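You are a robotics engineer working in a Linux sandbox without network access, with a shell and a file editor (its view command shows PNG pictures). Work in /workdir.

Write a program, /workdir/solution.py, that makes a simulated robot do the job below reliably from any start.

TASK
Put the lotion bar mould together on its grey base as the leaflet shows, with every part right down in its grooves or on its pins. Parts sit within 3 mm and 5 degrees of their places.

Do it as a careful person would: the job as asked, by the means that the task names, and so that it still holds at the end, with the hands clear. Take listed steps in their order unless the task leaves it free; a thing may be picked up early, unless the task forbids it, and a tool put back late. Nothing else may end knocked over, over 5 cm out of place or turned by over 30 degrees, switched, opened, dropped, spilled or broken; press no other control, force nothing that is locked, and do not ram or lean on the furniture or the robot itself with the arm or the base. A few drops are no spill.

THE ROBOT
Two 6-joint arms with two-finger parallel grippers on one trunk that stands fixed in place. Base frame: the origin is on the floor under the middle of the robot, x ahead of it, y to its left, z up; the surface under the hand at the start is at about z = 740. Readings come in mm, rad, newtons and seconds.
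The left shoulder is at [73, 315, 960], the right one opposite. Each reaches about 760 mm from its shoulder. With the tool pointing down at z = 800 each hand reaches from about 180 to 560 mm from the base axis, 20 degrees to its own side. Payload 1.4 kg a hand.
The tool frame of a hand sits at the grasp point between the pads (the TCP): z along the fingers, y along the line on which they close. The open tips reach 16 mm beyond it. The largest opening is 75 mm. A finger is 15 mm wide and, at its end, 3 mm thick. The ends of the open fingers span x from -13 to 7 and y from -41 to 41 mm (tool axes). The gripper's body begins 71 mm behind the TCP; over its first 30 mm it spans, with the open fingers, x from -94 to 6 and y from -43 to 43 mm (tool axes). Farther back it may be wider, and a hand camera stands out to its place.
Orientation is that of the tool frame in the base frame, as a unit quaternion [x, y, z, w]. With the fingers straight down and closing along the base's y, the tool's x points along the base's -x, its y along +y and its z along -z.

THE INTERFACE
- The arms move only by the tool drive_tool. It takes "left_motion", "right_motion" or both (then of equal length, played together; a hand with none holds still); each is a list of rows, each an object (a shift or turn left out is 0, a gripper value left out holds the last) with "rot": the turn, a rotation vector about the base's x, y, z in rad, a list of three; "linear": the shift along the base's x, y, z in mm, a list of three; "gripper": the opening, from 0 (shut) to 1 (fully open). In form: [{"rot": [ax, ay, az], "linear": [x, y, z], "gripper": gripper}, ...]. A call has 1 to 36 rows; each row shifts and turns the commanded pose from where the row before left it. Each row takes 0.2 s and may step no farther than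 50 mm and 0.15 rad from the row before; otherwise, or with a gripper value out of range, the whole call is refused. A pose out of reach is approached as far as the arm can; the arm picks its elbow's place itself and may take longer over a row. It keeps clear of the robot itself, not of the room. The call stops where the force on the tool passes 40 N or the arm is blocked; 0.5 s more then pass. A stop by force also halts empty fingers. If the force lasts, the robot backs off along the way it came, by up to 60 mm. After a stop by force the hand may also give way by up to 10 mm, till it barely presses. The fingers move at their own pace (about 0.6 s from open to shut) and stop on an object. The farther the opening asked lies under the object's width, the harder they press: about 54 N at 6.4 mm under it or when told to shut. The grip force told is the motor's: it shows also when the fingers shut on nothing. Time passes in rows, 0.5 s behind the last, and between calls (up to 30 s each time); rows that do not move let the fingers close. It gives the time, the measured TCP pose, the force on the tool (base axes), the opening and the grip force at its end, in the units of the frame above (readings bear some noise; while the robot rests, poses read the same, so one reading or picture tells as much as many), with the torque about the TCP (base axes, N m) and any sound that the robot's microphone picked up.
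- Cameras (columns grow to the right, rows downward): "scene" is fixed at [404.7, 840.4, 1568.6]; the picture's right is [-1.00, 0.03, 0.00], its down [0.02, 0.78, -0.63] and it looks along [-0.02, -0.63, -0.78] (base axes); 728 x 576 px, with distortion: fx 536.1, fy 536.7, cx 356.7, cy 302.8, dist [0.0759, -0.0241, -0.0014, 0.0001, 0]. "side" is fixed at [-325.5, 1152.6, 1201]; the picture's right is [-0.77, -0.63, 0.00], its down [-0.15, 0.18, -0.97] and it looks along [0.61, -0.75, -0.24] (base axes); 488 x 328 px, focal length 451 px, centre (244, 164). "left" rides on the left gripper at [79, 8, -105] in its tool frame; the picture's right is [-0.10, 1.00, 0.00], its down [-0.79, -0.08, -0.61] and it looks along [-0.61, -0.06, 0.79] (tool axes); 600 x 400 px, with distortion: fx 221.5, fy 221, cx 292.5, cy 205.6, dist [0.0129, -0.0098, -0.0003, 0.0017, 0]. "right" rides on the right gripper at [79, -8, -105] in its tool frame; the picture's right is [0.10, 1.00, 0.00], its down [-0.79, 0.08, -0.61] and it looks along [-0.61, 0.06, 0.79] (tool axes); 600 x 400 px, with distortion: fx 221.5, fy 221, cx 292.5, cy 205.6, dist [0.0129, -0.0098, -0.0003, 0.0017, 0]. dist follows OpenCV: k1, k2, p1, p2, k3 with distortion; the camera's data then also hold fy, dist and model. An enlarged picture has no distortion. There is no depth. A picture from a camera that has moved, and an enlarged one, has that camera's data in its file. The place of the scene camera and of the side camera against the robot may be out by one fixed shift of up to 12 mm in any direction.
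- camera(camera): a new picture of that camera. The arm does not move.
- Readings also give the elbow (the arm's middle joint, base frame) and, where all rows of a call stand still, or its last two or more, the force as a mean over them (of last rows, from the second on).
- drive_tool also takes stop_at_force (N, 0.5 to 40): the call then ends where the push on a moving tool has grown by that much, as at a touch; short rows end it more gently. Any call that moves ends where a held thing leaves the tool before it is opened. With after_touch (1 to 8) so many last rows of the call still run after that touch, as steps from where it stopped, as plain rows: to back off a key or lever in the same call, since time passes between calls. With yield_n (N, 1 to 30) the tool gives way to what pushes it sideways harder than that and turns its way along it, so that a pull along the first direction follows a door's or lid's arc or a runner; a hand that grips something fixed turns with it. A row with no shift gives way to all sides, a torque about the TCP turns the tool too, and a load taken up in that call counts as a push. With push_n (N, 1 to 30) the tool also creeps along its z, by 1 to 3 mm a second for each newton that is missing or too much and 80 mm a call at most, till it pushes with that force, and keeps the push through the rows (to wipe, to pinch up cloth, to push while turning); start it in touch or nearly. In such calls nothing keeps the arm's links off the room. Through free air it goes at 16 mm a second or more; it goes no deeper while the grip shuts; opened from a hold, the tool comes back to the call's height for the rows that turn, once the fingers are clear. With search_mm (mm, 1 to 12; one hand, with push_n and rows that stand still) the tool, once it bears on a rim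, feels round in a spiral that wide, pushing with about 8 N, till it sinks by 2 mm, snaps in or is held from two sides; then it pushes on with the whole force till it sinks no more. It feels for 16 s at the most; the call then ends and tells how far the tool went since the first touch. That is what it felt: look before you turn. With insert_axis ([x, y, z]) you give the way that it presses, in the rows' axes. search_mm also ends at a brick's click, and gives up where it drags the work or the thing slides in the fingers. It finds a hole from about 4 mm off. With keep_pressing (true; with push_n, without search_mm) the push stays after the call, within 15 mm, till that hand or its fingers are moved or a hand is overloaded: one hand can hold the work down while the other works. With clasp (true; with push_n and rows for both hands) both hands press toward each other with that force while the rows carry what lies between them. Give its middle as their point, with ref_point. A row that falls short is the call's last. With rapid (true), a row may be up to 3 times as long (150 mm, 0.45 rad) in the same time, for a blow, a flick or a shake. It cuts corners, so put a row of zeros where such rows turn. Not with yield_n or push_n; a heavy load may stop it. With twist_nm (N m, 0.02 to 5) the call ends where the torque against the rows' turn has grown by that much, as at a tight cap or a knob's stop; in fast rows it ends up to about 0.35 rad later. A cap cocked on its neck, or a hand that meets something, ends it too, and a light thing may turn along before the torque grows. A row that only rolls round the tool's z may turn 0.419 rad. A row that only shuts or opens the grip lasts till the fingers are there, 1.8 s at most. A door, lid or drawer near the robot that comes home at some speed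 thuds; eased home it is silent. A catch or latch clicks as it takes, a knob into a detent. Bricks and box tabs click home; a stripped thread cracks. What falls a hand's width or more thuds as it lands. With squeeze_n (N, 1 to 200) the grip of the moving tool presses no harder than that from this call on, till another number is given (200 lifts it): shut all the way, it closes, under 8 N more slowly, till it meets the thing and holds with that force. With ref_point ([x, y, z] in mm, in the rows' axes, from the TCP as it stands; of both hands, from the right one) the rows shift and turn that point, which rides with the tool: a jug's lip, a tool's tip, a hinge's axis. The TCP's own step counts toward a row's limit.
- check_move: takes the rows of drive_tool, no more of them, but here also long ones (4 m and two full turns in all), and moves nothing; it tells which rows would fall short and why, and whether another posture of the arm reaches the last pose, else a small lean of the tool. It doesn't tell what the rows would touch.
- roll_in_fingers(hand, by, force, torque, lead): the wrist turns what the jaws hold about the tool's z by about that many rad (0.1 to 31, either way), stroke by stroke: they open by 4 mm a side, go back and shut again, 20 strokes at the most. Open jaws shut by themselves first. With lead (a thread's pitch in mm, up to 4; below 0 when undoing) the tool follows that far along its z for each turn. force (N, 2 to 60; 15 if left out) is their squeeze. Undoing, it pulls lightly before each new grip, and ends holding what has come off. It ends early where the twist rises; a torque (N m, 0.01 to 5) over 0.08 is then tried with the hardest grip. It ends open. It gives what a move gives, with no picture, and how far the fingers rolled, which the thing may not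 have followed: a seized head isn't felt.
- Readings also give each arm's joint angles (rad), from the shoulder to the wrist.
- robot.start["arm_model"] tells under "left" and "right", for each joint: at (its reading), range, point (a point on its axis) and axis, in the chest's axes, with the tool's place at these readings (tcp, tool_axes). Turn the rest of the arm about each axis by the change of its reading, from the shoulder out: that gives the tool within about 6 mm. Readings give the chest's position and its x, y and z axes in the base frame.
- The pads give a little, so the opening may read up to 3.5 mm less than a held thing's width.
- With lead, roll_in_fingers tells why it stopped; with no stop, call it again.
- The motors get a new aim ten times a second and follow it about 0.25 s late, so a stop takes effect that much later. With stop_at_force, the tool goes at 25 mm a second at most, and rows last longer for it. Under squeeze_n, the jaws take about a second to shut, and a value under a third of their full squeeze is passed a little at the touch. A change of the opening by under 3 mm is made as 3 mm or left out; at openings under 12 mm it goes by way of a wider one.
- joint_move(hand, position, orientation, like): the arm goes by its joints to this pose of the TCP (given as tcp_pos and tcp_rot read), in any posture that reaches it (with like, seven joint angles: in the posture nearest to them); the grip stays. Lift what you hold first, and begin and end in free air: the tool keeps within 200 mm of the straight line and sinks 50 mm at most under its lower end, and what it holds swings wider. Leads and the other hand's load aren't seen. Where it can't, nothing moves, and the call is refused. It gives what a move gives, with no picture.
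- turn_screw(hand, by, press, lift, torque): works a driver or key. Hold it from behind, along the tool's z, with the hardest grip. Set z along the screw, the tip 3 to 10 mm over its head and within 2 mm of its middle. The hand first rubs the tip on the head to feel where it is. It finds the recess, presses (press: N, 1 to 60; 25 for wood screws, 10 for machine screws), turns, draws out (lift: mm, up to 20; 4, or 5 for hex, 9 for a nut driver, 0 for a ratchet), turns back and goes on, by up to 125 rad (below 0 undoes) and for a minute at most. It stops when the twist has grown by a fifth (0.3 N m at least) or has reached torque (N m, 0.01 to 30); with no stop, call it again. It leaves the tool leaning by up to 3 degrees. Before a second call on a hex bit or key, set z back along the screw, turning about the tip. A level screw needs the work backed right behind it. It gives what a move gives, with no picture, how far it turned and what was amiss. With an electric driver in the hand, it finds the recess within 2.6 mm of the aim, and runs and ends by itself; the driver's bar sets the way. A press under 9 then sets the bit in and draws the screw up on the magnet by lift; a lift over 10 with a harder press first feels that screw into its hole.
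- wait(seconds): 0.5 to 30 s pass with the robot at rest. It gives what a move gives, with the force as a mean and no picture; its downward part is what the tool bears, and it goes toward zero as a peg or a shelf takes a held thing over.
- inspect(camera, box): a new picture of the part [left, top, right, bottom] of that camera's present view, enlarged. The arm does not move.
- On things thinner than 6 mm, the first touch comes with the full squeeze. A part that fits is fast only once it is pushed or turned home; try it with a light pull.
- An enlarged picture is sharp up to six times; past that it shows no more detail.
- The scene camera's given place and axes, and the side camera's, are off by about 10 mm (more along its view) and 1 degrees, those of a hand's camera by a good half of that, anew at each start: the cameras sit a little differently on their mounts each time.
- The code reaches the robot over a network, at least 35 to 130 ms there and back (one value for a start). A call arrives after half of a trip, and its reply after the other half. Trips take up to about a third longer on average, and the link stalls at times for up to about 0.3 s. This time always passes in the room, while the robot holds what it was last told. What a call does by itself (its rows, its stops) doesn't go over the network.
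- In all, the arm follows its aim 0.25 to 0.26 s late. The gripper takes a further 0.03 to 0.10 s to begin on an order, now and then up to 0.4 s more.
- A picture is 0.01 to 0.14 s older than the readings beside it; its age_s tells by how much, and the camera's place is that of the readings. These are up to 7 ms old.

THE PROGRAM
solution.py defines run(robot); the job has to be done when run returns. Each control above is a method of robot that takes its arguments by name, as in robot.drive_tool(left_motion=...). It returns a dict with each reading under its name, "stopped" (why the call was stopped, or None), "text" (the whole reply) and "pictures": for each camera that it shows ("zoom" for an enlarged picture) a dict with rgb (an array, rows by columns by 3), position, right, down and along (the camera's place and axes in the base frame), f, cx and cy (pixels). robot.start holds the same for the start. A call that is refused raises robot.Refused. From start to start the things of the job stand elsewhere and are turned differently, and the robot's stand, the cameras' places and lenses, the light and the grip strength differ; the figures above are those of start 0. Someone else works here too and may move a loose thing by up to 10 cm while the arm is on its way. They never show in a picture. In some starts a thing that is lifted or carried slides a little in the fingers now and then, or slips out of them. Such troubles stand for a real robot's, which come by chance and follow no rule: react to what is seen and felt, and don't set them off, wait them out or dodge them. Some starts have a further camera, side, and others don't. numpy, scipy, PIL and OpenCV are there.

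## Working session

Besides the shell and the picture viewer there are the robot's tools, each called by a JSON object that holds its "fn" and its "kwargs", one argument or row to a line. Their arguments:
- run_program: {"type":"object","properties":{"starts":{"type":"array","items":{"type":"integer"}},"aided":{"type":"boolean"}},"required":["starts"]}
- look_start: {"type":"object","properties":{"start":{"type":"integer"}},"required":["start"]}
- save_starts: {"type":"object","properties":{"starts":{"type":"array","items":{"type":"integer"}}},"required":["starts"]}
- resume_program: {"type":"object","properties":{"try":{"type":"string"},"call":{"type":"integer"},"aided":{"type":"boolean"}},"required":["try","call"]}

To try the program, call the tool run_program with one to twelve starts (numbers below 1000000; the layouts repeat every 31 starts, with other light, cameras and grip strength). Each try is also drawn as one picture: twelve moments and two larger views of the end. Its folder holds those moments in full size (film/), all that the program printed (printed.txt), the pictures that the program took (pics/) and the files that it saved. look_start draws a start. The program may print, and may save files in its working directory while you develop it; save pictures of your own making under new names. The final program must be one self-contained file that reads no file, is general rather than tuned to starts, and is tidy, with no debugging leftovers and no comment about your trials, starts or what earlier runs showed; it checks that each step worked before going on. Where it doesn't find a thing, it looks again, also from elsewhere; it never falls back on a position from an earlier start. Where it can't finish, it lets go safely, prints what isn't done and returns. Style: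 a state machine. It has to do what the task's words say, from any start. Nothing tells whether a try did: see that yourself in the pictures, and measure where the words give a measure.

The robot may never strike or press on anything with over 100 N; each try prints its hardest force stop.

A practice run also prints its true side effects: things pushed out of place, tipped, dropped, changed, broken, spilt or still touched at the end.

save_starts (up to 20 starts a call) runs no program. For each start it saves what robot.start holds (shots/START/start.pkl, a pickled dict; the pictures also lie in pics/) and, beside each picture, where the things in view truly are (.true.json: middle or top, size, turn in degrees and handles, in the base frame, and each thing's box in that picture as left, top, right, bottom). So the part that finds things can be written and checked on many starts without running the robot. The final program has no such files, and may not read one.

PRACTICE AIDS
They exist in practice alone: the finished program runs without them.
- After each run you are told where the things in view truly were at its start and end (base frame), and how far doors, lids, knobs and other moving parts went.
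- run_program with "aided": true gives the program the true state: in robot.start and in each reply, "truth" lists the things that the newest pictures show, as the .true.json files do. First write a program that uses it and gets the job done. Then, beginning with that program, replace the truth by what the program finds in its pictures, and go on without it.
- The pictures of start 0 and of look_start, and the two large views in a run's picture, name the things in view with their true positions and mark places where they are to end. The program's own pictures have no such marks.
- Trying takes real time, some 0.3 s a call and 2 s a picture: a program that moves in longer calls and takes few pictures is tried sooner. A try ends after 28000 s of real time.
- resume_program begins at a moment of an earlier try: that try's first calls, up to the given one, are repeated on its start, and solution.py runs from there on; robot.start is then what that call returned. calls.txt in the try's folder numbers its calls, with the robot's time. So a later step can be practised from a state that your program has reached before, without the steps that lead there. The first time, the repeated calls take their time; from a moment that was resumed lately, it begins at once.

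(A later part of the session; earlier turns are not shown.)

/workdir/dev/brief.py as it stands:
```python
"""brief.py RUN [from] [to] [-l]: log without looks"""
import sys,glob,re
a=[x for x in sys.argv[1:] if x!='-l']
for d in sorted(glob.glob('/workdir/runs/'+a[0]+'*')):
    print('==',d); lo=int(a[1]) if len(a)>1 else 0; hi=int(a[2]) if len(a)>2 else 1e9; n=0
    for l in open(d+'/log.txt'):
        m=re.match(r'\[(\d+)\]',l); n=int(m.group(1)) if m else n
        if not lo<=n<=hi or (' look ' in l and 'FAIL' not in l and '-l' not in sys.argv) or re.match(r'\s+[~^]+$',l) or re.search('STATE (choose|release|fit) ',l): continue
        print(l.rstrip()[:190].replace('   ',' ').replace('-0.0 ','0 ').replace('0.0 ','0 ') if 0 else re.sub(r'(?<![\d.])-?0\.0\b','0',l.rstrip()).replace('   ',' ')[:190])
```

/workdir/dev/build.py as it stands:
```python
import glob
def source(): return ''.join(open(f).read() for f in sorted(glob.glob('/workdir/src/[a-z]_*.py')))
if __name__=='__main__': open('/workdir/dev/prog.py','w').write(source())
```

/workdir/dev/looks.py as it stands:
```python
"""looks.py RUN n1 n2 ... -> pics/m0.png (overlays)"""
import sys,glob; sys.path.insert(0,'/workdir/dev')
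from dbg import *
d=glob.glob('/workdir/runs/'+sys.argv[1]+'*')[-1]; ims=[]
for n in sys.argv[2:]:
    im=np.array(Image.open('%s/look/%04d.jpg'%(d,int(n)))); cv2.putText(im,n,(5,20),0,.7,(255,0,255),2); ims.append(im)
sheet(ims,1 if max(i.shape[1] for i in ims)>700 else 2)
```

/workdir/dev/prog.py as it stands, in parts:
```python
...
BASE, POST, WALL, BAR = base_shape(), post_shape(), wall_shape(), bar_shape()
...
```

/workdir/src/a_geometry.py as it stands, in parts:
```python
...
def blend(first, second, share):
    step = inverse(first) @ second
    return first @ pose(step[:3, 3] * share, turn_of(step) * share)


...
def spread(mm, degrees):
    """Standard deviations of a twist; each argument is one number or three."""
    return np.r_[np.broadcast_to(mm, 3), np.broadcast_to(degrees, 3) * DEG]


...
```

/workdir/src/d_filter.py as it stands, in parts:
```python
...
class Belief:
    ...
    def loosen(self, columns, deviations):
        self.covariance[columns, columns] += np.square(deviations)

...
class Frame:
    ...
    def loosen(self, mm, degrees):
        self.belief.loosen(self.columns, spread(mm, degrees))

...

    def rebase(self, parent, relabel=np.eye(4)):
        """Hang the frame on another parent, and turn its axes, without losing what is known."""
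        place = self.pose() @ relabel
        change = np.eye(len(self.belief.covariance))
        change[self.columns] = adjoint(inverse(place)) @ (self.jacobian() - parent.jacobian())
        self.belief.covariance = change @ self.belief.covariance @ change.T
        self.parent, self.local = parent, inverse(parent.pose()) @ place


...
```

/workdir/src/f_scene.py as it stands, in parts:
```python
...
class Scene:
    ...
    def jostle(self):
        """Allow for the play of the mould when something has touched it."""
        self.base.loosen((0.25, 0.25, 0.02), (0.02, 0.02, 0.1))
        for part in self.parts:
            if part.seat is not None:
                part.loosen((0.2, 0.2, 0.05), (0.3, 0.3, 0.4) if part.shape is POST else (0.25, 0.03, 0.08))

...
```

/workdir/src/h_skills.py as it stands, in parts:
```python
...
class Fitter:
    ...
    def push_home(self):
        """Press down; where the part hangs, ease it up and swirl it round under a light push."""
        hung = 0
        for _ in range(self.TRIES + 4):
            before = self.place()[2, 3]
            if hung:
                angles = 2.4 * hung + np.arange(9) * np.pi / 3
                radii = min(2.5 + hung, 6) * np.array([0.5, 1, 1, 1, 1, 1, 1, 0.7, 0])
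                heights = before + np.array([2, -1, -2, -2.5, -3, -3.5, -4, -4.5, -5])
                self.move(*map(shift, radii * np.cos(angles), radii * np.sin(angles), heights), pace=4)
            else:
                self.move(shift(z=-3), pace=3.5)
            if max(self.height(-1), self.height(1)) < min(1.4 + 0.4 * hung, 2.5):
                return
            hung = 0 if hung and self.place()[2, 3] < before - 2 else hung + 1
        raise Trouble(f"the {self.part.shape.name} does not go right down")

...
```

```bash
cd /workdir; python3 dev/brief.py 019 610 760 | cut -c1-170 | head -50; cat dev/t_plan.py; cat dev/dbg.py
```

```text
== /workdir/runs/019_start4
[610] STATE pick t=592 real=0 right lock bar at (0 -341.0 8.4 | 0 0 0) goal (87.0 0 62.0 | 0 0 90.0) final True cost 14 grasp (-46.2 0 18.4 | 0 -29.0 0) open 32
[635] move to (-0.6 -0.4 21.1 | 0 -3.0 0.1) got (2.9 1.6 21.3 | 0 -3.0 0.7) hand (-45.6 0.1 17.7 | 0 -29.2 -0.1) m0.78/144 Fz -1.0
[638] move to (-0.5 -0.4 21.1 | 0 -3.0 0) got (0.7 -1.7 21.3 | -0.1 -2.9 0.1) hand (-45.6 0.1 17.6 | -0.1 -29.2 -0.1) m0.84/175 Fz -1.4
[641] move to (-0.5 -0.4 11.6 | 0 -3.0 0) got (-0.9 0.1 8.9 | -0.1 -2.9 0.1) hand (-45.6 0.2 17.6 | -0.1 -29.2 -0.2) m0.76/174 Fz -0.5
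[644] move to (0 -0.3 11.2 | 0 -3.5 0) got (0 -0.4 9.8 | 0.1 -3.5 0.1) hand (-45.6 0.2 17.6 | -0.1 -29.3 -0.2) m0.78/173 Fz -1.0
[647] move to (0.3 -0.4 6.5 | 0 -0.3 0.1) got (-1.0 -1.4 4.8 | 0.1 -0.6 0) hand (-45.6 0.2 17.6 | -0.2 -29.3 -0.2) m0.76/175 Fz -0.8
[650] move to (0 0 -3.0 | 0 0 0) got (-0.8 -1.3 1.8 | -0.1 -0.2 -0.2) hand (-45.6 0.1 17.6 | -0.2 -29.3 -0.2) m0.81/168 Fz 4.3
[653] move to (0 0 -3.2 | 0 0 0) got (0.2 -0.5 1.7 | -0.6 0 0) hand (-45.6 0.1 17.6 | -0.2 -29.3 -0.2) m0.79/165 Fz 1.7
[662] STATE pick t=640 real=82 right lock bar at (0.1 -390.8 8.5 | 0.2 -0.1 0.2) goal (-87.0 0 62.0 | 0 0 90.0) final True cost 1 grasp (-15.6 0 19.5 | 0 -12.0 0) open 32
[681] move to (-0.6 0.3 21.1 | 0 -3.0 -0.1) got (0.1 1.9 18.4 | -0.1 -2.6 0.1) hand (-16.5 0.2 18.1 | 0 -11.5 -0.1) m0.94/134 Fz 0.3
[684] move to (-0.3 0.5 21.1 | 0 -3.0 -0.2) got (-0.3 0.6 20.0 | -0.2 -2.8 -0.2) hand (-16.5 0.2 18.0 | 0.1 -11.5 -0.1) m0.91/199 Fz -0.6
[687] move to (-0.2 0.5 11.6 | 0 -3.0 -0.2) got (0.1 -0.3 12.6 | 0 -3.1 -0.3) hand (-16.5 0.2 18.0 | 0.1 -11.4 -0.1) m0.93/167 Fz 1.2
[690] move to (-0.1 0.4 11.2 | 0 -3.5 -0.1) got (0.1 0.2 11.0 | 0 -3.3 -0.1) hand (-16.5 0.2 17.9 | 0.1 -11.4 -0.1) m0.92/162 Fz -2.2
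[693] move to (0.1 0.3 6.5 | 0 -0.3 -0.1) got (-0.6 -1.0 6.6 | 0 -0.6 -0.1) hand (-16.5 0.1 17.9 | 0.4 -11.4 -0.1) m0.92/207 Fz -0.4
[696] move to (0 0 -3.0 | 0 0 0) got (-0.4 -1.0 2.6 | -0.1 -0.2 -0.2) hand (-16.5 0.1 17.9 | 0.4 -11.5 -0.1) m0.89/197 Fz 2.3
[699] move to (0 0 -2.4 | 0 0 0) got (0.8 0.1 3.0 | -0.4 -0.2 0.1) hand (-16.6 0.1 17.9 | 0.4 -11.6 -0.1) m0.88/192 Fz 1.4
[702] move to (0 0 -2.0 | 0 0 0) got (0 -0.2 2.6 | -0.2 -0.1 0.2) hand (-16.6 0.1 17.9 | 0.5 -11.6 -0.1) m0.85/203 Fz 2.0
[705] move to (0 0 -2.4 | 0 0 0) got (0.9 0 2.8 | -0.6 -0.1 0.1) hand (-16.6 0.1 17.9 | 0.5 -11.7 -0.1) m0.88/194 Fz 2.1
[708] move to (0 0 -2.2 | 0 0 0) got (0.8 -0.9 2.8 | -0.1 -0.3 0) hand (-16.6 0.1 17.9 | 0.5 -11.8 -0.1) m0.90/192 Fz 2.2
[711] move to (0 0 -2.2 | 0 0 0) got (0.2 -0.2 2.6 | 0 0 0.1) hand (-16.6 0.1 17.9 | 0.5 -11.8 -0.2) m0.86/198 Fz 1.9
[714] move to (0 0 -2.4 | 0 0 0) got (0 0.7 2.6 | -0.7 -0.1 0.1) hand (-16.6 0.1 17.9 | 0.5 -11.8 -0.2) m0.81/201 Fz 1.2
[717] move to (0 0 -2.4 | 0 0 0) got (0.1 -0.7 2.7 | -0.1 -0.2 -0.1) hand (-16.6 0.1 17.9 | 0.5 -11.9 -0.2) m0.81/199 Fz 1.3
[720] move to (0 0 -2.3 | 0 0 0) got (0.7 -0.7 2.7 | -0.2 -0.2 -0.2) hand (-16.6 0.1 17.9 | 0.5 -11.9 -0.2) m0.90/199 Fz 1.4
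[723] move to (0 0 -2.3 | 0 0 0) got (0.7 -1.0 2.8 | -0.3 -0.2 -0.1) hand (-16.6 0.1 17.8 | 0.5 -12.0 -0.2) m0.91/198 Fz 1.3
[726] move to (0 0 -2.2 | 0 0 0) got (1.1 -0.8 2.8 | -0.1 -0.3 0.1) hand (-16.7 0.1 17.8 | 0.5 -12.0 -0.2) m0.93/201 Fz 2.0
[729] move to (0 0 -2.2 | 0 0 0) got (0 0.5 2.5 | -0.6 -0.3 0) hand (-16.7 0.1 17.8 | 0.5 -12.1 -0.2) m0.76/187 Fz 2.2
[732] move to (0 0 -2.5 | 0 0 0) got (0.3 -1.3 2.6 | 0.2 -0.3 -0.1) hand (-16.7 0.1 17.8 | 0.5 -12.1 -0.2) m0.88/195 Fz 1.5
[735] move to (0 0 -2.4 | 0 0 0) got (1.4 0.1 2.8 | -0.7 -0.2 0.1) hand (-16.7 0.1 17.8 | 0.5 -12.2 -0.2) m0.89/200 Fz 1.7
[735] Traceback (most recent call last):
  File "/workdir/dev/harness.py", line 67, in run
  log('STATE',A.state,'t=%.0f real=%.0f'%(RB.last['t'],time.time()-t0),x); A.step(); k+=1
  File "/workdir/dev/prog.py", line 1501, in step
  self.state = getattr(self, self.state)()
  File "/workdir/dev/prog.py", line 1578, in fit
  fitter.fit_between(self.seated(POST if shape in (WALL, BAR) else WALL))
  File "/workdir/dev/prog.py", line 1418, in fit_between
  return self.push_home()
  File "/workdir/dev/prog.py", line 1368, in push_home
  raise Trouble(f"the {self.part.shape.name} does not go right down")
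prog.Trouble: the lock bar does not go right down

[735] seated c0.4 c0.7 c0.9 c0.3 w0.4 w0.2 w0.6 w0.4 t0.5 p0.6 t0.4 p0.8 l0.3
from dbg import *
from prog import *
import json,sys
class R: pass
for s in ([int(a) for a in sys.argv[1:]] or range(31)):
    r=R(); r.start=pickle.load(open(f'/workdir/shots/{s}/start.pkl','rb')); b=Belief(); A=[Arm(b,r,h) for h in('left','right')]; S=Scene(b); seen={}
    for c in ['scene','left','right','side']:
        for th in json.load(open(f'../shots/{s}/pics/000_{c}.true.json'))['things']: seen[(th['name'],tuple(th.get('centre',th.get('top',[]))))]=th
    td=[k[1] for k in seen if k[0]=='teal divider']; bx,by=td[0][0],max(t[1] for t in td)+147
    S.board.local=shift(bx,by,749)
    for p,th in zip([p for p in S.parts if p.shape is WALL],[t for k,t in seen.items() if k[0]=='mould wall']): p.local=shift(th['centre'][0]-bx,th['centre'][1]-by,th['centre'][2]-770)@turned(z=th['yaw'])
    S.base.local=shift(max(-125,390-bx)); P=Planner(S,A); out=[]; t=time.time()
    try:
      for shape,seats in STEPS:
        parts=[p for p in S.parts if p.shape is shape]; seats=list(seats); out.append('|')
        while seats:
            T=P.choose(parts,seats); g=inverse(turned(y=180))@T.grasp; T.part.put(S.base,T.goal,1,1)
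            k=[i for i,x in enumerate(seats) if abs(x[:3,3]-T.goal[:3,3]).max()<1]
            out.append('%s%s%d/%d%s=%d'%('' if k else '*',T.arm.name[0].upper(),round(tip_of(T.grasp)[0]),round(-turn_of(g)[1]/DEG),'n' if T.opening-thickness(shape)<10 else '',T.cost))
            if k: seats.pop(k[0]); parts.remove(T.part)
            if len(out)>35: raise Trouble('loop')
    except Trouble as e: out.append(str(e))
    print(s,int(bx),int(by),' '.join(out),'t%.0f'%(time.time()-t),flush=True)
import os; os.environ.setdefault('OMP_NUM_THREADS','1'); os.environ.setdefault('OPENBLAS_NUM_THREADS','1')
import numpy as np, cv2, pickle, time
cv2.setNumThreads(1)
from PIL import Image
np.set_printoptions(precision=2,suppress=True,linewidth=220)
def und(p):
    if 'dist' not in p: return p
    p=dict(p); K=np.array([[p['f'],0,p['cx']-.5],[0,p['fy'],p['cy']-.5],[0,0,1]]); K2=K.copy(); K2[1,1]=p['f']
    p['rgb']=cv2.undistort(np.ascontiguousarray(p['rgb']),K,np.array(p['dist'],float),None,K2); return p
def overlay(fit,k=1.5):
    import prog
    out=[]
    for s in fit.samples:
        im=cv2.resize(s.view.image.astype(np.uint8)[:396],None,fx=k,fy=k,interpolation=cv2.INTER_CUBIC)
        c=s.contrast(8); o,h=prog.nearest_peaks(c[:,5:12]); ok=(abs(o)<1.2)&(h>np.minimum(1.5+2.5*np.median(c,1),11))
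        for u,n,g,w in zip((s.pixels+.5)*k-.5,s.normals,ok,s.weights):
            t=n[::-1]*(1,-1)*1.2; cv2.line(im,tuple(((u-t)*8).round().astype(int)),tuple(((u+t)*8).round().astype(int)),(0,0,255) if w<1 else (0,190,0) if g else (255,0,0),1,cv2.LINE_8,3)
        out.append(im)
    return out
def sheet(ims,cols,name='/workdir/pics/m0.png'):
    h=max(i.shape[0] for i in ims); w=max(i.shape[1] for i in ims); W=np.zeros((h*(-(-len(ims)//cols)),w*cols,3),np.uint8)
    for k,i in enumerate(ims): W[k//cols*h:k//cols*h+i.shape[0],k%cols*w:k%cols*w+i.shape[1]]=i
    Image.fromarray(W).save(name)
def grades(S): return ' '.join('%s%.2f/%d'%(b.shape.name[0]+b.shape.name[-1],b.match,b.shown) for b in S.latest.bodies if b.shown>=10)
```

```bash
cd /workdir; python3 - <<'E'
import re
def sub(f,a,b,n=1):
    s=open(f).read(); assert s.count(a)>=1,(f,a); open(f,'w').write(s.replace(a,b) if n==0 else s.replace(a,b,n))
sub('src/d_filter.py','''    def rebase(self''','''    def rattle(self, rest, mm, degrees, memory=0.9):
        """The frame may have moved anywhere within its play around a pose of rest."""
        self.local = blend(rest, self.local, memory)
        self.belief.covariance[self.columns, :] *= memory
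        self.belief.covariance[:, self.columns] *= memory
        self.belief.loosen(self.columns, spread(mm, degrees) * np.sqrt(1 - memory ** 2))

    def rebase(self''')
sub('src/f_scene.py','''                part.loosen((0.2, 0.2, 0.05), (0.3, 0.3, 0.4) if part.shape is POST else (0.25, 0.03, 0.08))''',
'''                part.rattle(part.seat, (0.5, 0.5, 0.08), (0.7, 0.7, 1.2) if part.shape is POST else (0.7, 0.05, 0.2))''')
sub('src/h_skills.py','min(1.4 + 0.4 * hung, 2.5)','min(1.8 + 0.8 * hung, 4.0)')
E
python3 dev/build.py; echo '{}' > dev/cfg.json; cat solution.py
```

```text
import sys; sys.path.insert(0,'/workdir/dev')
import harness
def run(robot): harness.run(robot)
```

{"fn": "run_program", "kwargs": {
  "starts": [2,3,5,6],
  "aided": true
}}

```text
start 2: the program ran to its end; ended at 270 s after 277 calls; force stops 0; side effects: none; picture: runs/020_start2/film.png
truly, at the start (base frame, mm): corner post middle [524.0, 372.0, 782.0], turned -90.0 degrees; corner post middle [524.0, 324.0, 782.0], turned -90.0 degrees; corner post middle [580.0, 372.0, 782.0], turned -90.0 degrees; corner post middle [580.0, 324.0, 782.0], turned -90.0 degrees; mould wall middle [552.0, 274.0, 770.0], turned 0.0 degrees; mould wall middle [533.0, 458.0, 761.0], turned -174.0 degrees; mould wall middle [552.0, 176.0, 770.0], turned 0.0 degrees; mould wall middle [532.0, 131.0, 770.0], turned -11.0 degrees; teal divider middle [552.0, -167.0, 770.0], turned 0.0 degrees; teal divider middle [552.0, -263.0, 770.0], turned 0.0 degrees; pink divider middle [552.0, -215.0, 770.0], turned 0.0 degrees; pink divider middle [552.0, -311.0, 770.0], turned 0.0 degrees; lock bar middle [552.0, -361.0, 762.0], turned 0.0 degrees; lock bar middle [552.0,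 -411.0, 762.0], turned 0.0 degrees
truly, at the end (base frame, mm): corner post middle [515.0, 72.0, 790.0], turned -88.0 degrees; corner post middle [521.0, -102.0, 790.0], turned -88.0 degrees; corner post middle [341.0, 67.0, 790.0], turned -87.0 degrees; corner post middle [347.0, -108.0, 790.0], turned -178.0 degrees; mould wall middle [552.0, 274.0, 770.0], turned 0.0 degrees; mould wall middle [533.0, 458.0, 761.0], turned -174.0 degrees; mould wall middle [552.0, 176.0, 770.0], turned 0.0 degrees; mould wall middle [532.0, 131.0, 770.0], turned -11.0 degrees; teal divider middle [552.0, -167.0, 770.0], turned 0.0 degrees; teal divider middle [552.0, -263.0, 770.0], turned 0.0 degrees; pink divider middle [552.0, -215.0, 770.0], turned 0.0 degrees; pink divider middle [552.0, -311.0, 770.0], turned 0.0 degrees; lock bar middle [552.0, -361.0, 762.0], turned 0.0 degrees; lock bar middle [552.0, -411.0, 762.0], turned 0.0 degrees; mould kit board middle [537.0, -20.0, 750.0], turned -90.0 degrees; mould base middle [431.0, -18.0, 759.0], turned -88.0 degrees
EXC Trouble('a wall is not where it was')
calls 277 state pick seated 4 real 364 {'inspect': 85, 'drive_tool': 257}

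start 3: the program ran to its end; ended at 5 s after 6 calls; force stops 0; side effects: none; picture: runs/020_start3/film.png
truly, at the start (base frame, mm): corner post middle [524.0, 472.0, 782.0], turned -90.0 degrees; corner post middle [524.0, 424.0, 782.0], turned -90.0 degrees; corner post middle [580.0, 472.0, 782.0], turned -90.0 degrees; corner post middle [580.0, 424.0, 782.0], turned -90.0 degrees; mould wall middle [552.0, 374.0, 770.0], turned 0.0 degrees; mould wall middle [487.0, 571.0, 761.0], turned 144.0 degrees; mould wall middle [552.0, 276.0, 770.0], turned 0.0 degrees; mould wall middle [491.0, 213.0, 770.0], turned 177.0 degrees; teal divider middle [552.0, -67.0, 770.0], turned 0.0 degrees; teal divider middle [552.0, -163.0, 770.0], turned 0.0 degrees; pink divider middle [552.0, -115.0, 770.0], turned 0.0 degrees; pink divider middle [552.0, -211.0, 770.0], turned 0.0 degrees; lock bar middle [552.0, -261.0, 762.0], turned 0.0 degrees; lock bar middle [552.0, -311.0, 762.0], turned 0.0 degrees
truly, at the end (base frame, mm): corner post middle [524.0, 472.0, 782.0], turned -90.0 degrees; corner post middle [524.0, 424.0, 782.0], turned -90.0 degrees; corner post middle [580.0, 472.0, 782.0], turned -90.0 degrees; corner post middle [580.0, 424.0, 782.0], turned -90.0 degrees; mould wall middle [552.0, 374.0, 770.0], turned 0.0 degrees; mould wall middle [487.0, 571.0, 761.0], turned 144.0 degrees; mould wall middle [552.0, 276.0, 770.0], turned 0.0 degrees; mould wall middle [491.0, 213.0, 770.0], turned 177.0 degrees; teal divider middle [552.0, -67.0, 770.0], turned 0.0 degrees; teal divider middle [552.0, -163.0, 770.0], turned 0.0 degrees; pink divider middle [552.0, -115.0, 770.0], turned 0.0 degrees; pink divider middle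 [552.0, -211.0, 770.0], turned 0.0 degrees; lock bar middle [552.0, -261.0, 762.0], turned 0.0 degrees; lock bar middle [552.0, -311.0, 762.0], turned 0.0 degrees; mould kit board middle [537.0, 80.0, 750.0], turned -90.0 degrees; mould base middle [552.0, 80.0, 759.0], turned -90.0 degrees
EXC Trouble('the pictures do not match the kit')
calls 6 state find_kit seated 0 real 6 {'inspect': 3, 'drive_tool': 2}

start 5: the program ran to its end; ended at 451 s after 444 calls; force stops 0; side effects: none; picture: runs/020_start5/film.png
truly, at the start (base frame, mm): corner post middle [524.0, 322.0, 782.0], turned -90.0 degrees; corner post middle [524.0, 274.0, 782.0], turned -90.0 degrees; corner post middle [580.0, 322.0, 782.0], turned -90.0 degrees; corner post middle [580.0, 274.0, 782.0], turned -90.0 degrees; mould wall middle [552.0, 224.0, 770.0], turned 0.0 degrees; mould wall middle [604.0, 180.0, 770.0], turned 172.0 degrees; mould wall middle [552.0, 126.0, 770.0], turned 0.0 degrees; mould wall middle [437.0, 77.0, 770.0], turned -178.0 degrees; teal divider middle [552.0, -217.0, 770.0], turned 0.0 degrees; teal divider middle [552.0, -313.0, 770.0], turned 0.0 degrees; pink divider middle [552.0, -265.0, 770.0], turned 0.0 degrees; pink divider middle [552.0, -361.0, 770.0], turned 0.0 degrees; lock bar middle [552.0, -411.0, 762.0], turned 0.0 degrees; lock bar middle [552.0, -461.0, 762.0], turned 0.0 degrees
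truly, at the end (base frame, mm): corner post middle [343.0, -156.0, 790.0], turned -180.0 degrees; corner post middle [517.0, -157.0, 790.0], turned 179.0 degrees; corner post middle [344.0, 18.0, 790.0], turned -90.0 degrees; corner post middle [519.0, 17.0, 790.0], turned -90.0 degrees; mould wall middle [430.0, -156.0, 790.0], turned 179.0 degrees; mould wall middle [604.0, 180.0, 770.0], turned 172.0 degrees; mould wall middle [431.0, 18.0, 790.0], turned 0.0 degrees; mould wall middle [518.0, -71.0, 790.0], turned -90.0 degrees; teal divider middle [552.0, -217.0, 770.0], turned 0.0 degrees; teal divider middle [552.0, -313.0, 770.0], turned 0.0 degrees; pink divider middle [552.0, -265.0, 770.0], turned 0.0 degrees; pink divider middle [552.0, -361.0, 770.0], turned 0.0 degrees; lock bar middle [552.0, -411.0, 762.0], turned 0.0 degrees; lock bar middle [552.0, -461.0, 762.0], turned 0.0 degrees; mould kit board middle [537.0, -70.0, 750.0], turned -90.0 degrees; mould base middle [431.0, -70.0, 759.0], turned -90.0 degrees
EXC Trouble('a wall is not where it was')
calls 444 state pick seated 7 real 622 {'inspect': 154, 'drive_tool': 437}

start 6: the program ran to its end; ended at 327 s after 319 calls; force stops 0; side effects: none; picture: runs/020_start6/film.png
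truly, at the start (base frame, mm): corner post middle [474.0, 422.0, 782.0], turned -90.0 degrees; corner post middle [474.0, 374.0, 782.0], turned -90.0 degrees; corner post middle [530.0, 422.0, 782.0], turned -90.0 degrees; corner post middle [530.0, 374.0, 782.0], turned -90.0 degrees; mould wall middle [502.0, 324.0, 770.0], turned 0.0 degrees; mould wall middle [540.0, 523.0, 761.0], turned 174.0 degrees; mould wall middle [502.0, 226.0, 770.0], turned 0.0 degrees; mould wall middle [534.0, 172.0, 770.0], turned 167.0 degrees; teal divider middle [502.0, -117.0, 770.0], turned 0.0 degrees; teal divider middle [502.0, -213.0, 770.0], turned 0.0 degrees; pink divider middle [502.0, -165.0, 770.0], turned 0.0 degrees; pink divider middle [502.0, -261.0, 770.0], turned 0.0 degrees; lock bar middle [502.0, -311.0, 762.0], turned 0.0 degrees; lock bar middle [502.0, -361.0, 762.0], turned 0.0 degrees
truly, at the end (base frame, mm): corner post middle [477.0, 118.0, 790.0], turned -90.0 degrees; corner post middle [477.0, -56.0, 790.0], turned -90.0 degrees; corner post middle [303.0, 118.0, 790.0], turned -88.0 degrees; corner post middle [303.0, -56.0, 790.0], turned -89.0 degrees; mould wall middle [502.0, 324.0, 770.0], turned 0.0 degrees; mould wall middle [540.0, 523.0, 761.0], turned 174.0 degrees; mould wall middle [390.0, -56.0, 790.0], turned 0.0 degrees; mould wall middle [477.0, 31.0, 790.0], turned 90.0 degrees; teal divider middle [502.0, -117.0, 770.0], turned 0.0 degrees; teal divider middle [502.0, -213.0, 770.0], turned 0.0 degrees; pink divider middle [502.0, -165.0, 770.0], turned 0.0 degrees; pink divider middle [502.0, -261.0, 770.0], turned 0.0 degrees; lock bar middle [502.0, -311.0, 762.0], turned 0.0 degrees; lock bar middle [502.0, -361.0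, 762.0], turned 0.0 degrees; mould base middle [390.0, 31.0, 759.0], turned -90.0 degrees; mould kit board middle [487.0, 30.0, 750.0], turned -90.0 degrees
EXC Trouble('no grasp brings a wall to its seat')
calls 319 state choose seated 6 real 442 {'inspect': 101, 'drive_tool': 308}
```

```bash
cd /workdir; for s in 2 3 5 6; do python3 dev/brief.py 020_start$s | grep -v "^  \|Traceback" | cut -c1-150 | awk '/move to/{m++; next} {if(m)print "   ("m" moves)"; m=0; print}'; done
```

```text
== /workdir/runs/020_start2
[0] STATE find_kit t=0 real=0
[6] STATE survey t=4 real=6
[14] STATE search t=20 real=16
[16] find wall False (0 147.0 0 | 0 0 0) 0.13
[18] find wall True (31.4 140.5 -0.2 | 1.8 0.8 168.3) 0.76
[18] find wall False (0 245.0 0 | 0 0 0) 0.17
[20] find wall True (-21.9 471.5 -6.5 | -5.9 1.2 5.8) 0.66
[20] STATE draw t=29 real=25
[59] STATE pick t=62 real=89 left corner post at (-28.0 344.1 0 | 0.1 0 0) goal (-40.0 0 20.0 | 0 0 0) final False cost 24 grasp (-5.2 0 48.8 | 0 -18.
   (2 moves)
[94] STATE pick t=100 real=129 right corner post at (-160.9 0 20.4 | 0 0.3 2.2) goal (87.0 -87.0 8.0 | 0 0 0) final True cost 2 grasp (-6.9 0 48.3 | 0
   (5 moves)
[138] STATE pick t=142 real=184 left corner post at (-28.1 391.9 0.1 | 0 0.1 0) goal (87.0 87.0 8.0 | 0 0 0) final True cost 2 grasp (-6.9 0 48.3 | 0 
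   (4 moves)
[176] STATE pick t=181 real=237 left corner post at (28.0 343.9 0.1 | 0.1 0 -0.5) goal (-87.0 -87.0 8.0 | 0 0 -90.0) final True cost 2 grasp (-6.9 0 4
   (5 moves)
[222] STATE pick t=221 real=298 left corner post at (27.8 391.9 0.1 | 0.1 0 -0.1) goal (-87.0 87.0 8.0 | 0 0 0) final True cost 3 grasp (-6.9 0 48.3 |
   (4 moves)
[268] STATE pick t=261 real=356 left wall at (33.1 140.9 0.1 | -0.1 0 169.1) goal (87.0 0 20.0 | 0 0 -90.0) final True cost 14 grasp (-64.2 0 36.9 | 0
prog.Trouble: a wall is not where it was

[277] seated c-0.1 c0 c0.1 c-0.2
== /workdir/runs/020_start3
[0] STATE find_kit t=0 real=0
[6] look r FAIL be0.33/74 bd0.23/106 wl0.10/45 wl0.27/34 wl0.10/34 wl0.39/33 lr0.69/11 tip [-230.  -250.7  190.3] w74.9
prog.Trouble: the pictures do not match the kit

[6] seated
== /workdir/runs/020_start5
[0] STATE find_kit t=0 real=0
[7] STATE survey t=4 real=7
[15] STATE search t=23 real=17
[17] find wall True (-115.1 146.8 1.0 | -0.8 -2.4 -178.5) 0.87
[17] STATE draw t=24 real=19
[53] STATE pick t=56 real=80 left corner post at (-28.1 344.0 0 | 0.1 0 -0.1) goal (-40.0 45.0 20.0 | 0 0 -45.0) final False cost 23 grasp (-3.6 0 49.
   (2 moves)
[94] STATE pick t=99 real=125 right corner post at (-161.6 46.8 20.1 | -0.1 0.2 -45.8) goal (87.0 -87.0 8.0 | 0 0 0) final True cost 1 grasp (-5.2 0 4
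   (4 moves)
[132] STATE pick t=139 real=178 left corner post at (27.9 344.0 0.1 | 0.1 0 -0.3) goal (87.0 87.0 8.0 | 0 0 0) final True cost 4 grasp (-8.2 0 47.9 | 
   (6 moves)
[176] STATE pick t=184 real=237 left corner post at (-28.2 391.8 0 | 0 0.1 0) goal (-87.0 -87.0 8.0 | 0 0 -90.0) final True cost 4 grasp (-8.2 0 47.9 
   (4 moves)
[216] STATE pick t=223 real=300 left corner post at (27.9 391.9 0.1 | 0 0 -0.3) goal (-87.0 87.0 8.0 | 0 0 0) final True cost 2 grasp (-6.9 0 48.3 | 0
   (6 moves)
[259] STATE pick t=266 real=366 right wall at (-115.0 147.2 0.2 | 0 -0.1 -178.0) goal (87.0 0 20.0 | 0 0 90.0) final True cost 10 grasp (-46.2 0 36.9 
   (7 moves)
[312] STATE pick t=318 real=433 left wall at (-0.1 294.1 0 | 0 -0.1 0) goal (-40.0 0 20.0 | 0 0 -90.0) final False cost 22 grasp (-17.2 0 37.8 | 0 -18
   (2 moves)
[347] STATE pick t=356 real=478 right wall at (-160.3 -0.1 20.4 | -0.1 -0.2 -90.4) goal (0 -87.0 20.0 | 0 0 0) final True cost 0 grasp (-15.6 0 38.0 |
   (6 moves)
[391] STATE pick t=402 real=542 left wall at (0.1 196.1 0.1 | 0.1 -0.1 -0.1) goal (0 87.0 20.0 | 0 0 0) final True cost 1 grasp (-17.2 0 37.8 | 0 -18.
   (6 moves)
[441] STATE pick t=448 real=619 left wall at (0 147.8 0 | -0.2 0 -0.3) goal (-87.0 0 20.0 | 0 0 -90.0) final True cost 2 grasp (-18.9 0 37.3 | 0 -24.0
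prog.Trouble: a wall is not where it was

[444] seated c0 c0 c0 c0 w0.3 w0.1 w0
== /workdir/runs/020_start6
[0] STATE find_kit t=0 real=0
[6] STATE survey t=4 real=6
[14] STATE search t=19 real=15
[16] find wall False (0 147.0 0 | 0 0 0) 0.14
[18] find wall False (0 147.0 0 | 0 0 0) 0.16
[20] find wall False (0 147.0 0 | 0 0 0) 0.15
[22] find wall False (0 147.0 0 | 0 0 0) 0.20
[24] find wall False (0 147.0 0 | 0 0 0) 0.08
[26] find wall False (0 147.0 0 | 0 0 0) 0.10
[28] find wall True (33.9 143.7 -1.2 | -2.2 -3.2 166.3) 0.96
[28] find wall False (0 245.0 0 | 0 0 0) 0.16
[30] find wall False (0 245.0 0 | 0 0 0) 0.07
[32] find wall False (0 245.0 0 | 0 0 0) 0.08
[34] find wall False (0 245.0 0 | 0 0 0) 0.57
[36] find wall False (0 245.0 0 | 0 0 0) 0.13
[38] find wall False (0 245.0 0 | 0 0 0) 0.18
[40] find wall False (0 245.0 0 | 0 0 0) 0.07
[42] find wall True (9.4 284.0 -0.3 | -1.1 0.4 178.3) 0.61
[42] STATE draw t=70 real=57
[75] STATE pick t=97 real=107 left corner post at (-28.0 344.3 0 | 0.1 0 0.2) goal (87.0 -87.0 8.0 | 0 0 0) final True cost 14 grasp (-8.2 0 47.9 | 0 
   (4 moves)
[113] STATE pick t=140 real=160 left corner post at (-28.3 391.9 0 | 0 0.1 -0.1) goal (87.0 87.0 8.0 | 0 0 0) final True cost 0 grasp (-3.6 0 49.0 | 0
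   (4 moves)
[150] STATE pick t=177 real=215 left corner post at (27.9 344.1 0.1 | 0.1 0 -0.2) goal (-87.0 -87.0 8.0 | 0 0 0) final True cost 0 grasp (-5.2 0 48.8 
   (4 moves)
[187] STATE pick t=213 real=272 left corner post at (27.9 392.0 0 | 0 0 -0.4) goal (-87.0 87.0 8.0 | 0 0 0) final True cost 1 grasp (-5.2 0 48.8 | 0 -
   (4 moves)
[227] STATE pick t=251 real=329 left wall at (31.8 142.1 0.1 | -0.1 0 166.6) goal (87.0 0 20.0 | 0 0 -90.0) final True cost 3 grasp (-18.9 0 37.3 | 0 
   (8 moves)
[276] STATE pick t=289 real=386 left wall at (0.1 196.2 0.1 | -0.1 -0.1 -0.1) goal (0 -87.0 20.0 | 0 0 0) final True cost 1 grasp (-17.2 0 37.8 | 0 -1
   (6 moves)
prog.Trouble: no grasp brings a wall to its seat

[319] seated c0 c0 c0 c-0.1 w0.1 w0.3
```

```bash
cd /workdir; python3 dev/brief.py 020_start2 266 280 -l | head -8; python3 dev/brief.py 020_start5 6 20 -l;python3 dev/brief.py 020_start5 440 450 -l | head -5; python3 dev/brief.py 020_start3 -l | head -5;  python3 dev/looks.py 020_start2 271 274 277
```

```text
== /workdir/runs/020_start2
[268] look l  be0.77/346 bd0.65/250 ct0.67/91 ct0.88/201 wl0.20/37 wl0.50/98 wl0.87/52 wl0.76/50 tr0.92/13 tip [-90. 88.6  86.8] w24.1
[268] STATE pick t=261 real=356 left wall at (33.1 140.9 0.1 | -0.1 0 169.1) goal (87.0 0 20.0 | 0 0 -90.0) final True cost 14 grasp (-64.2 0 36.9 | 0 -29.0 0) open 30
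[271] look l  be0.97/316 bd0.85/193 ct0.79/26 ct0.76/290 wl0.58/342 wl0.97/191 wl0.96/141 tr0.98/29 tip [101.1 147.2  99.1] w30.2
[274] look l  be0.96/338 bd0.93/125 ct0.83/24 ct0.71/333 wl0.43/296 wl0.92/245 wl0.92/154 tr0.99/23 pr0.96/13 tr1.00/18 pr0.99/19 tip [100.6 146.5  51.5] w30.2
[277] look l  be0.94/326 bd0.66/61 ct0.88/30 ct0.69/289 wl0.35/279 wl0.92/287 wl0.75/126 tr0.99/34 pr0.96/26 tip [101.2 146.4  22.7] w30.2
[277] Traceback (most recent call last):
  File "/workdir/dev/harness.py", line 67, in run
== /workdir/runs/020_start5
[6] look l  be0.79/62 bd0.71/68 wl0.17/30 wl0.68/20 wl0.17/48 wl0.95/20 tr0.98/14 lr0.99/25 tip [-221.2  246.4  194.1] w75.0
[7] look r  be0.81/86 bd0.76/96 wl0.50/22 wl0.86/28 wl0.11/31 wl0.90/32 lr0.91/19 lr0.91/26 tip [-224.2  -97.2  195.8] w75.0
[7] STATE survey t=4 real=7
[10] look r  be0.90/134 bd0.78/119 tr0.94/19 pr0.62/19 tr0.83/25 tip [ -94.3 -167.1  108.2] w75.0
[13] look l  bd0.74/114 ct0.75/33 ct0.72/33 ct0.66/33 ct0.86/35 wl0.71/15 wl0.72/45 wl0.02/56 wl0.72/61 tip [-85.4 301.2 109.8] w75.0
[15] look l  be0.60/69 bd0.84/154 ct0.73/49 ct0.83/24 wl0.51/25 wl0.78/17 wl0.68/52 tip [-117.1  336.4  112.3] w75.0
[15] STATE search t=23 real=17
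[17] look l  be0.95/77 bd0.84/175 ct0.68/32 ct0.82/28 wl0.57/15 wl0.68/10 wl0.71/40 tr0.91/11 tip [-116.4  311.3  113.5] w75.0
[17] find wall True (-115.1 146.8 1.0 | -0.8 -2.4 -178.5) 0.87
[17] STATE draw t=24 real=19
[19] look l  be0.71/163 bd0.76/107 wl0.02/138 wl0.89/178 tr0.98/10 tr1.00/21 tip [-86.6  91.7  98.8] w0 (0.2 0 0 | 0 0 -0.1) [3.1, -1.3, -0.7]
[20] look r  be0.93/171 bd0.76/122 tr0.94/160 tip [-87.4 -92.4  98.6] w0 (0.1 0 0 | 0 0 -0.1) [-7.7, -1.5, -0.9]
== /workdir/runs/020_start5
[441] look l  be0.93/132 bd0.63/290 ct0.64/201 wl0.00/138 wl0.93/183 wl0.89/152 wl0.79/209 tr0.99/14 pr0.75/10 tr0.89/13 tip [-12.2  86.1  77.9] w23.4
[441] STATE pick t=448 real=619 left wall at (0 147.8 0 | -0.2 0 -0.3) goal (-87.0 0 20.0 | 0 0 -90.0) final True cost 2 grasp (-18.9 0 37.3 | 0 -24.0 0) open 30
[444] look l  be0.44/144 bd0.73/295 ct0.80/116 wl0.00/242 wl0.88/285 wl0.74/196 tr0.97/19 tip [106.2 146.8 103.2] w29.4
[444] Traceback (most recent call last):
== /workdir/runs/020_start3
[0] STATE find_kit t=0 real=0
[5] look l  be0.96/84 bd0.76/100 wl0.06/17 wl0.35/17 wl0.71/29 lr0.77/26 lr0.94/50 tip [-220.2 88.8  195.5] w74.9
[6] look r FAIL be0.33/74 bd0.23/106 wl0.10/45 wl0.27/34 wl0.10/34 wl0.39/33 lr0.69/11 tip [-230.  -250.7  190.3] w74.9
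[6] Traceback (most recent call last):
```

View /workdir/pics/m0.png

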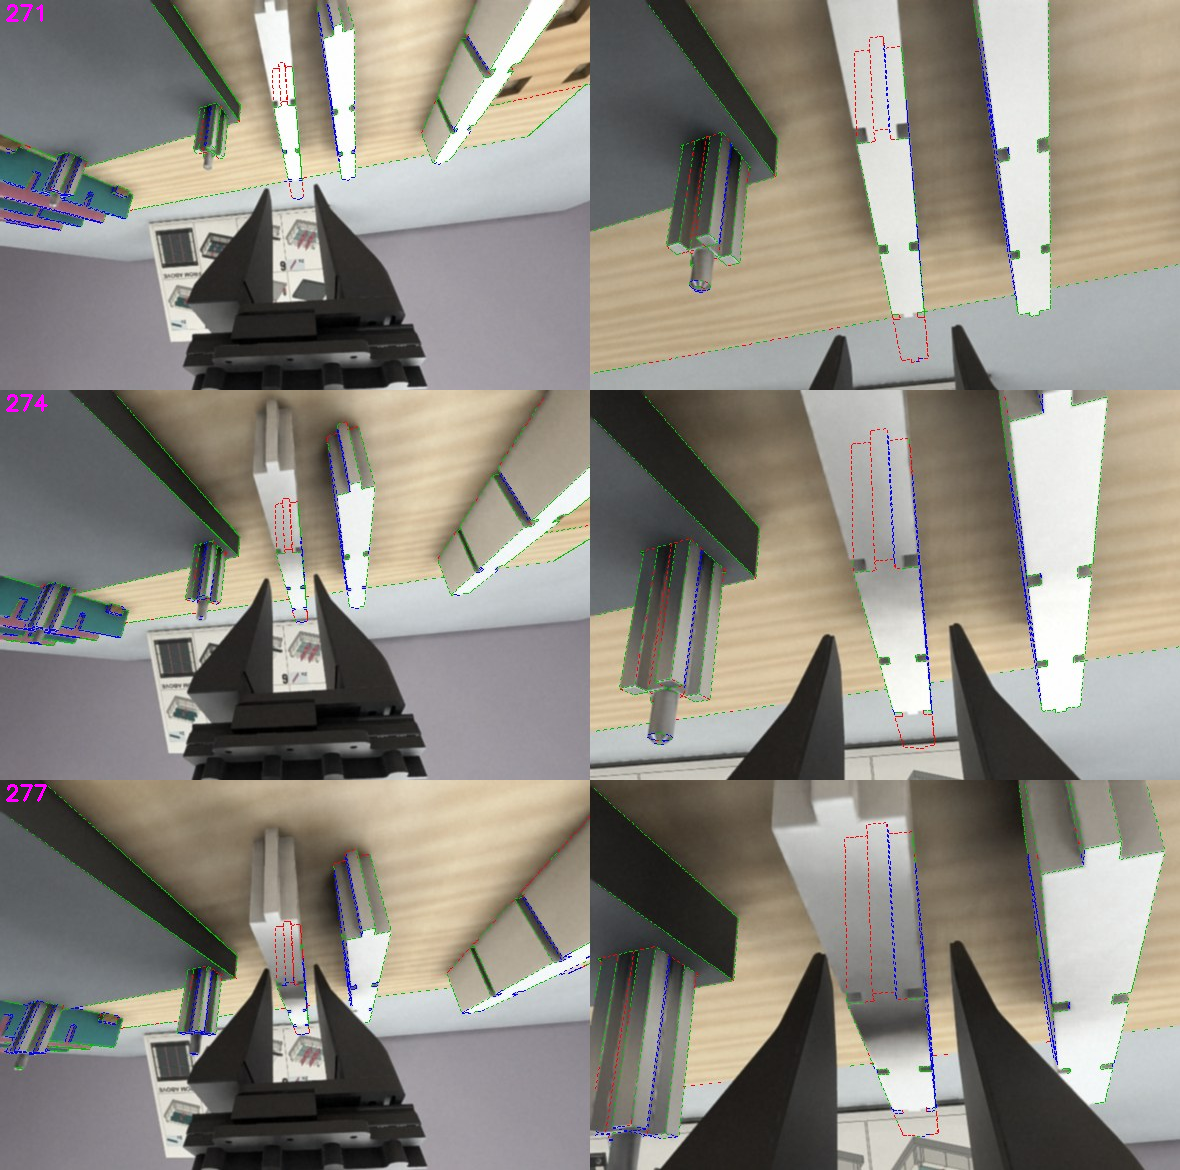

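```bash
cd /workdir; python3 dev/looks.py 020_start6 16 18 20 22 24 28
```

```text
(no output)
```

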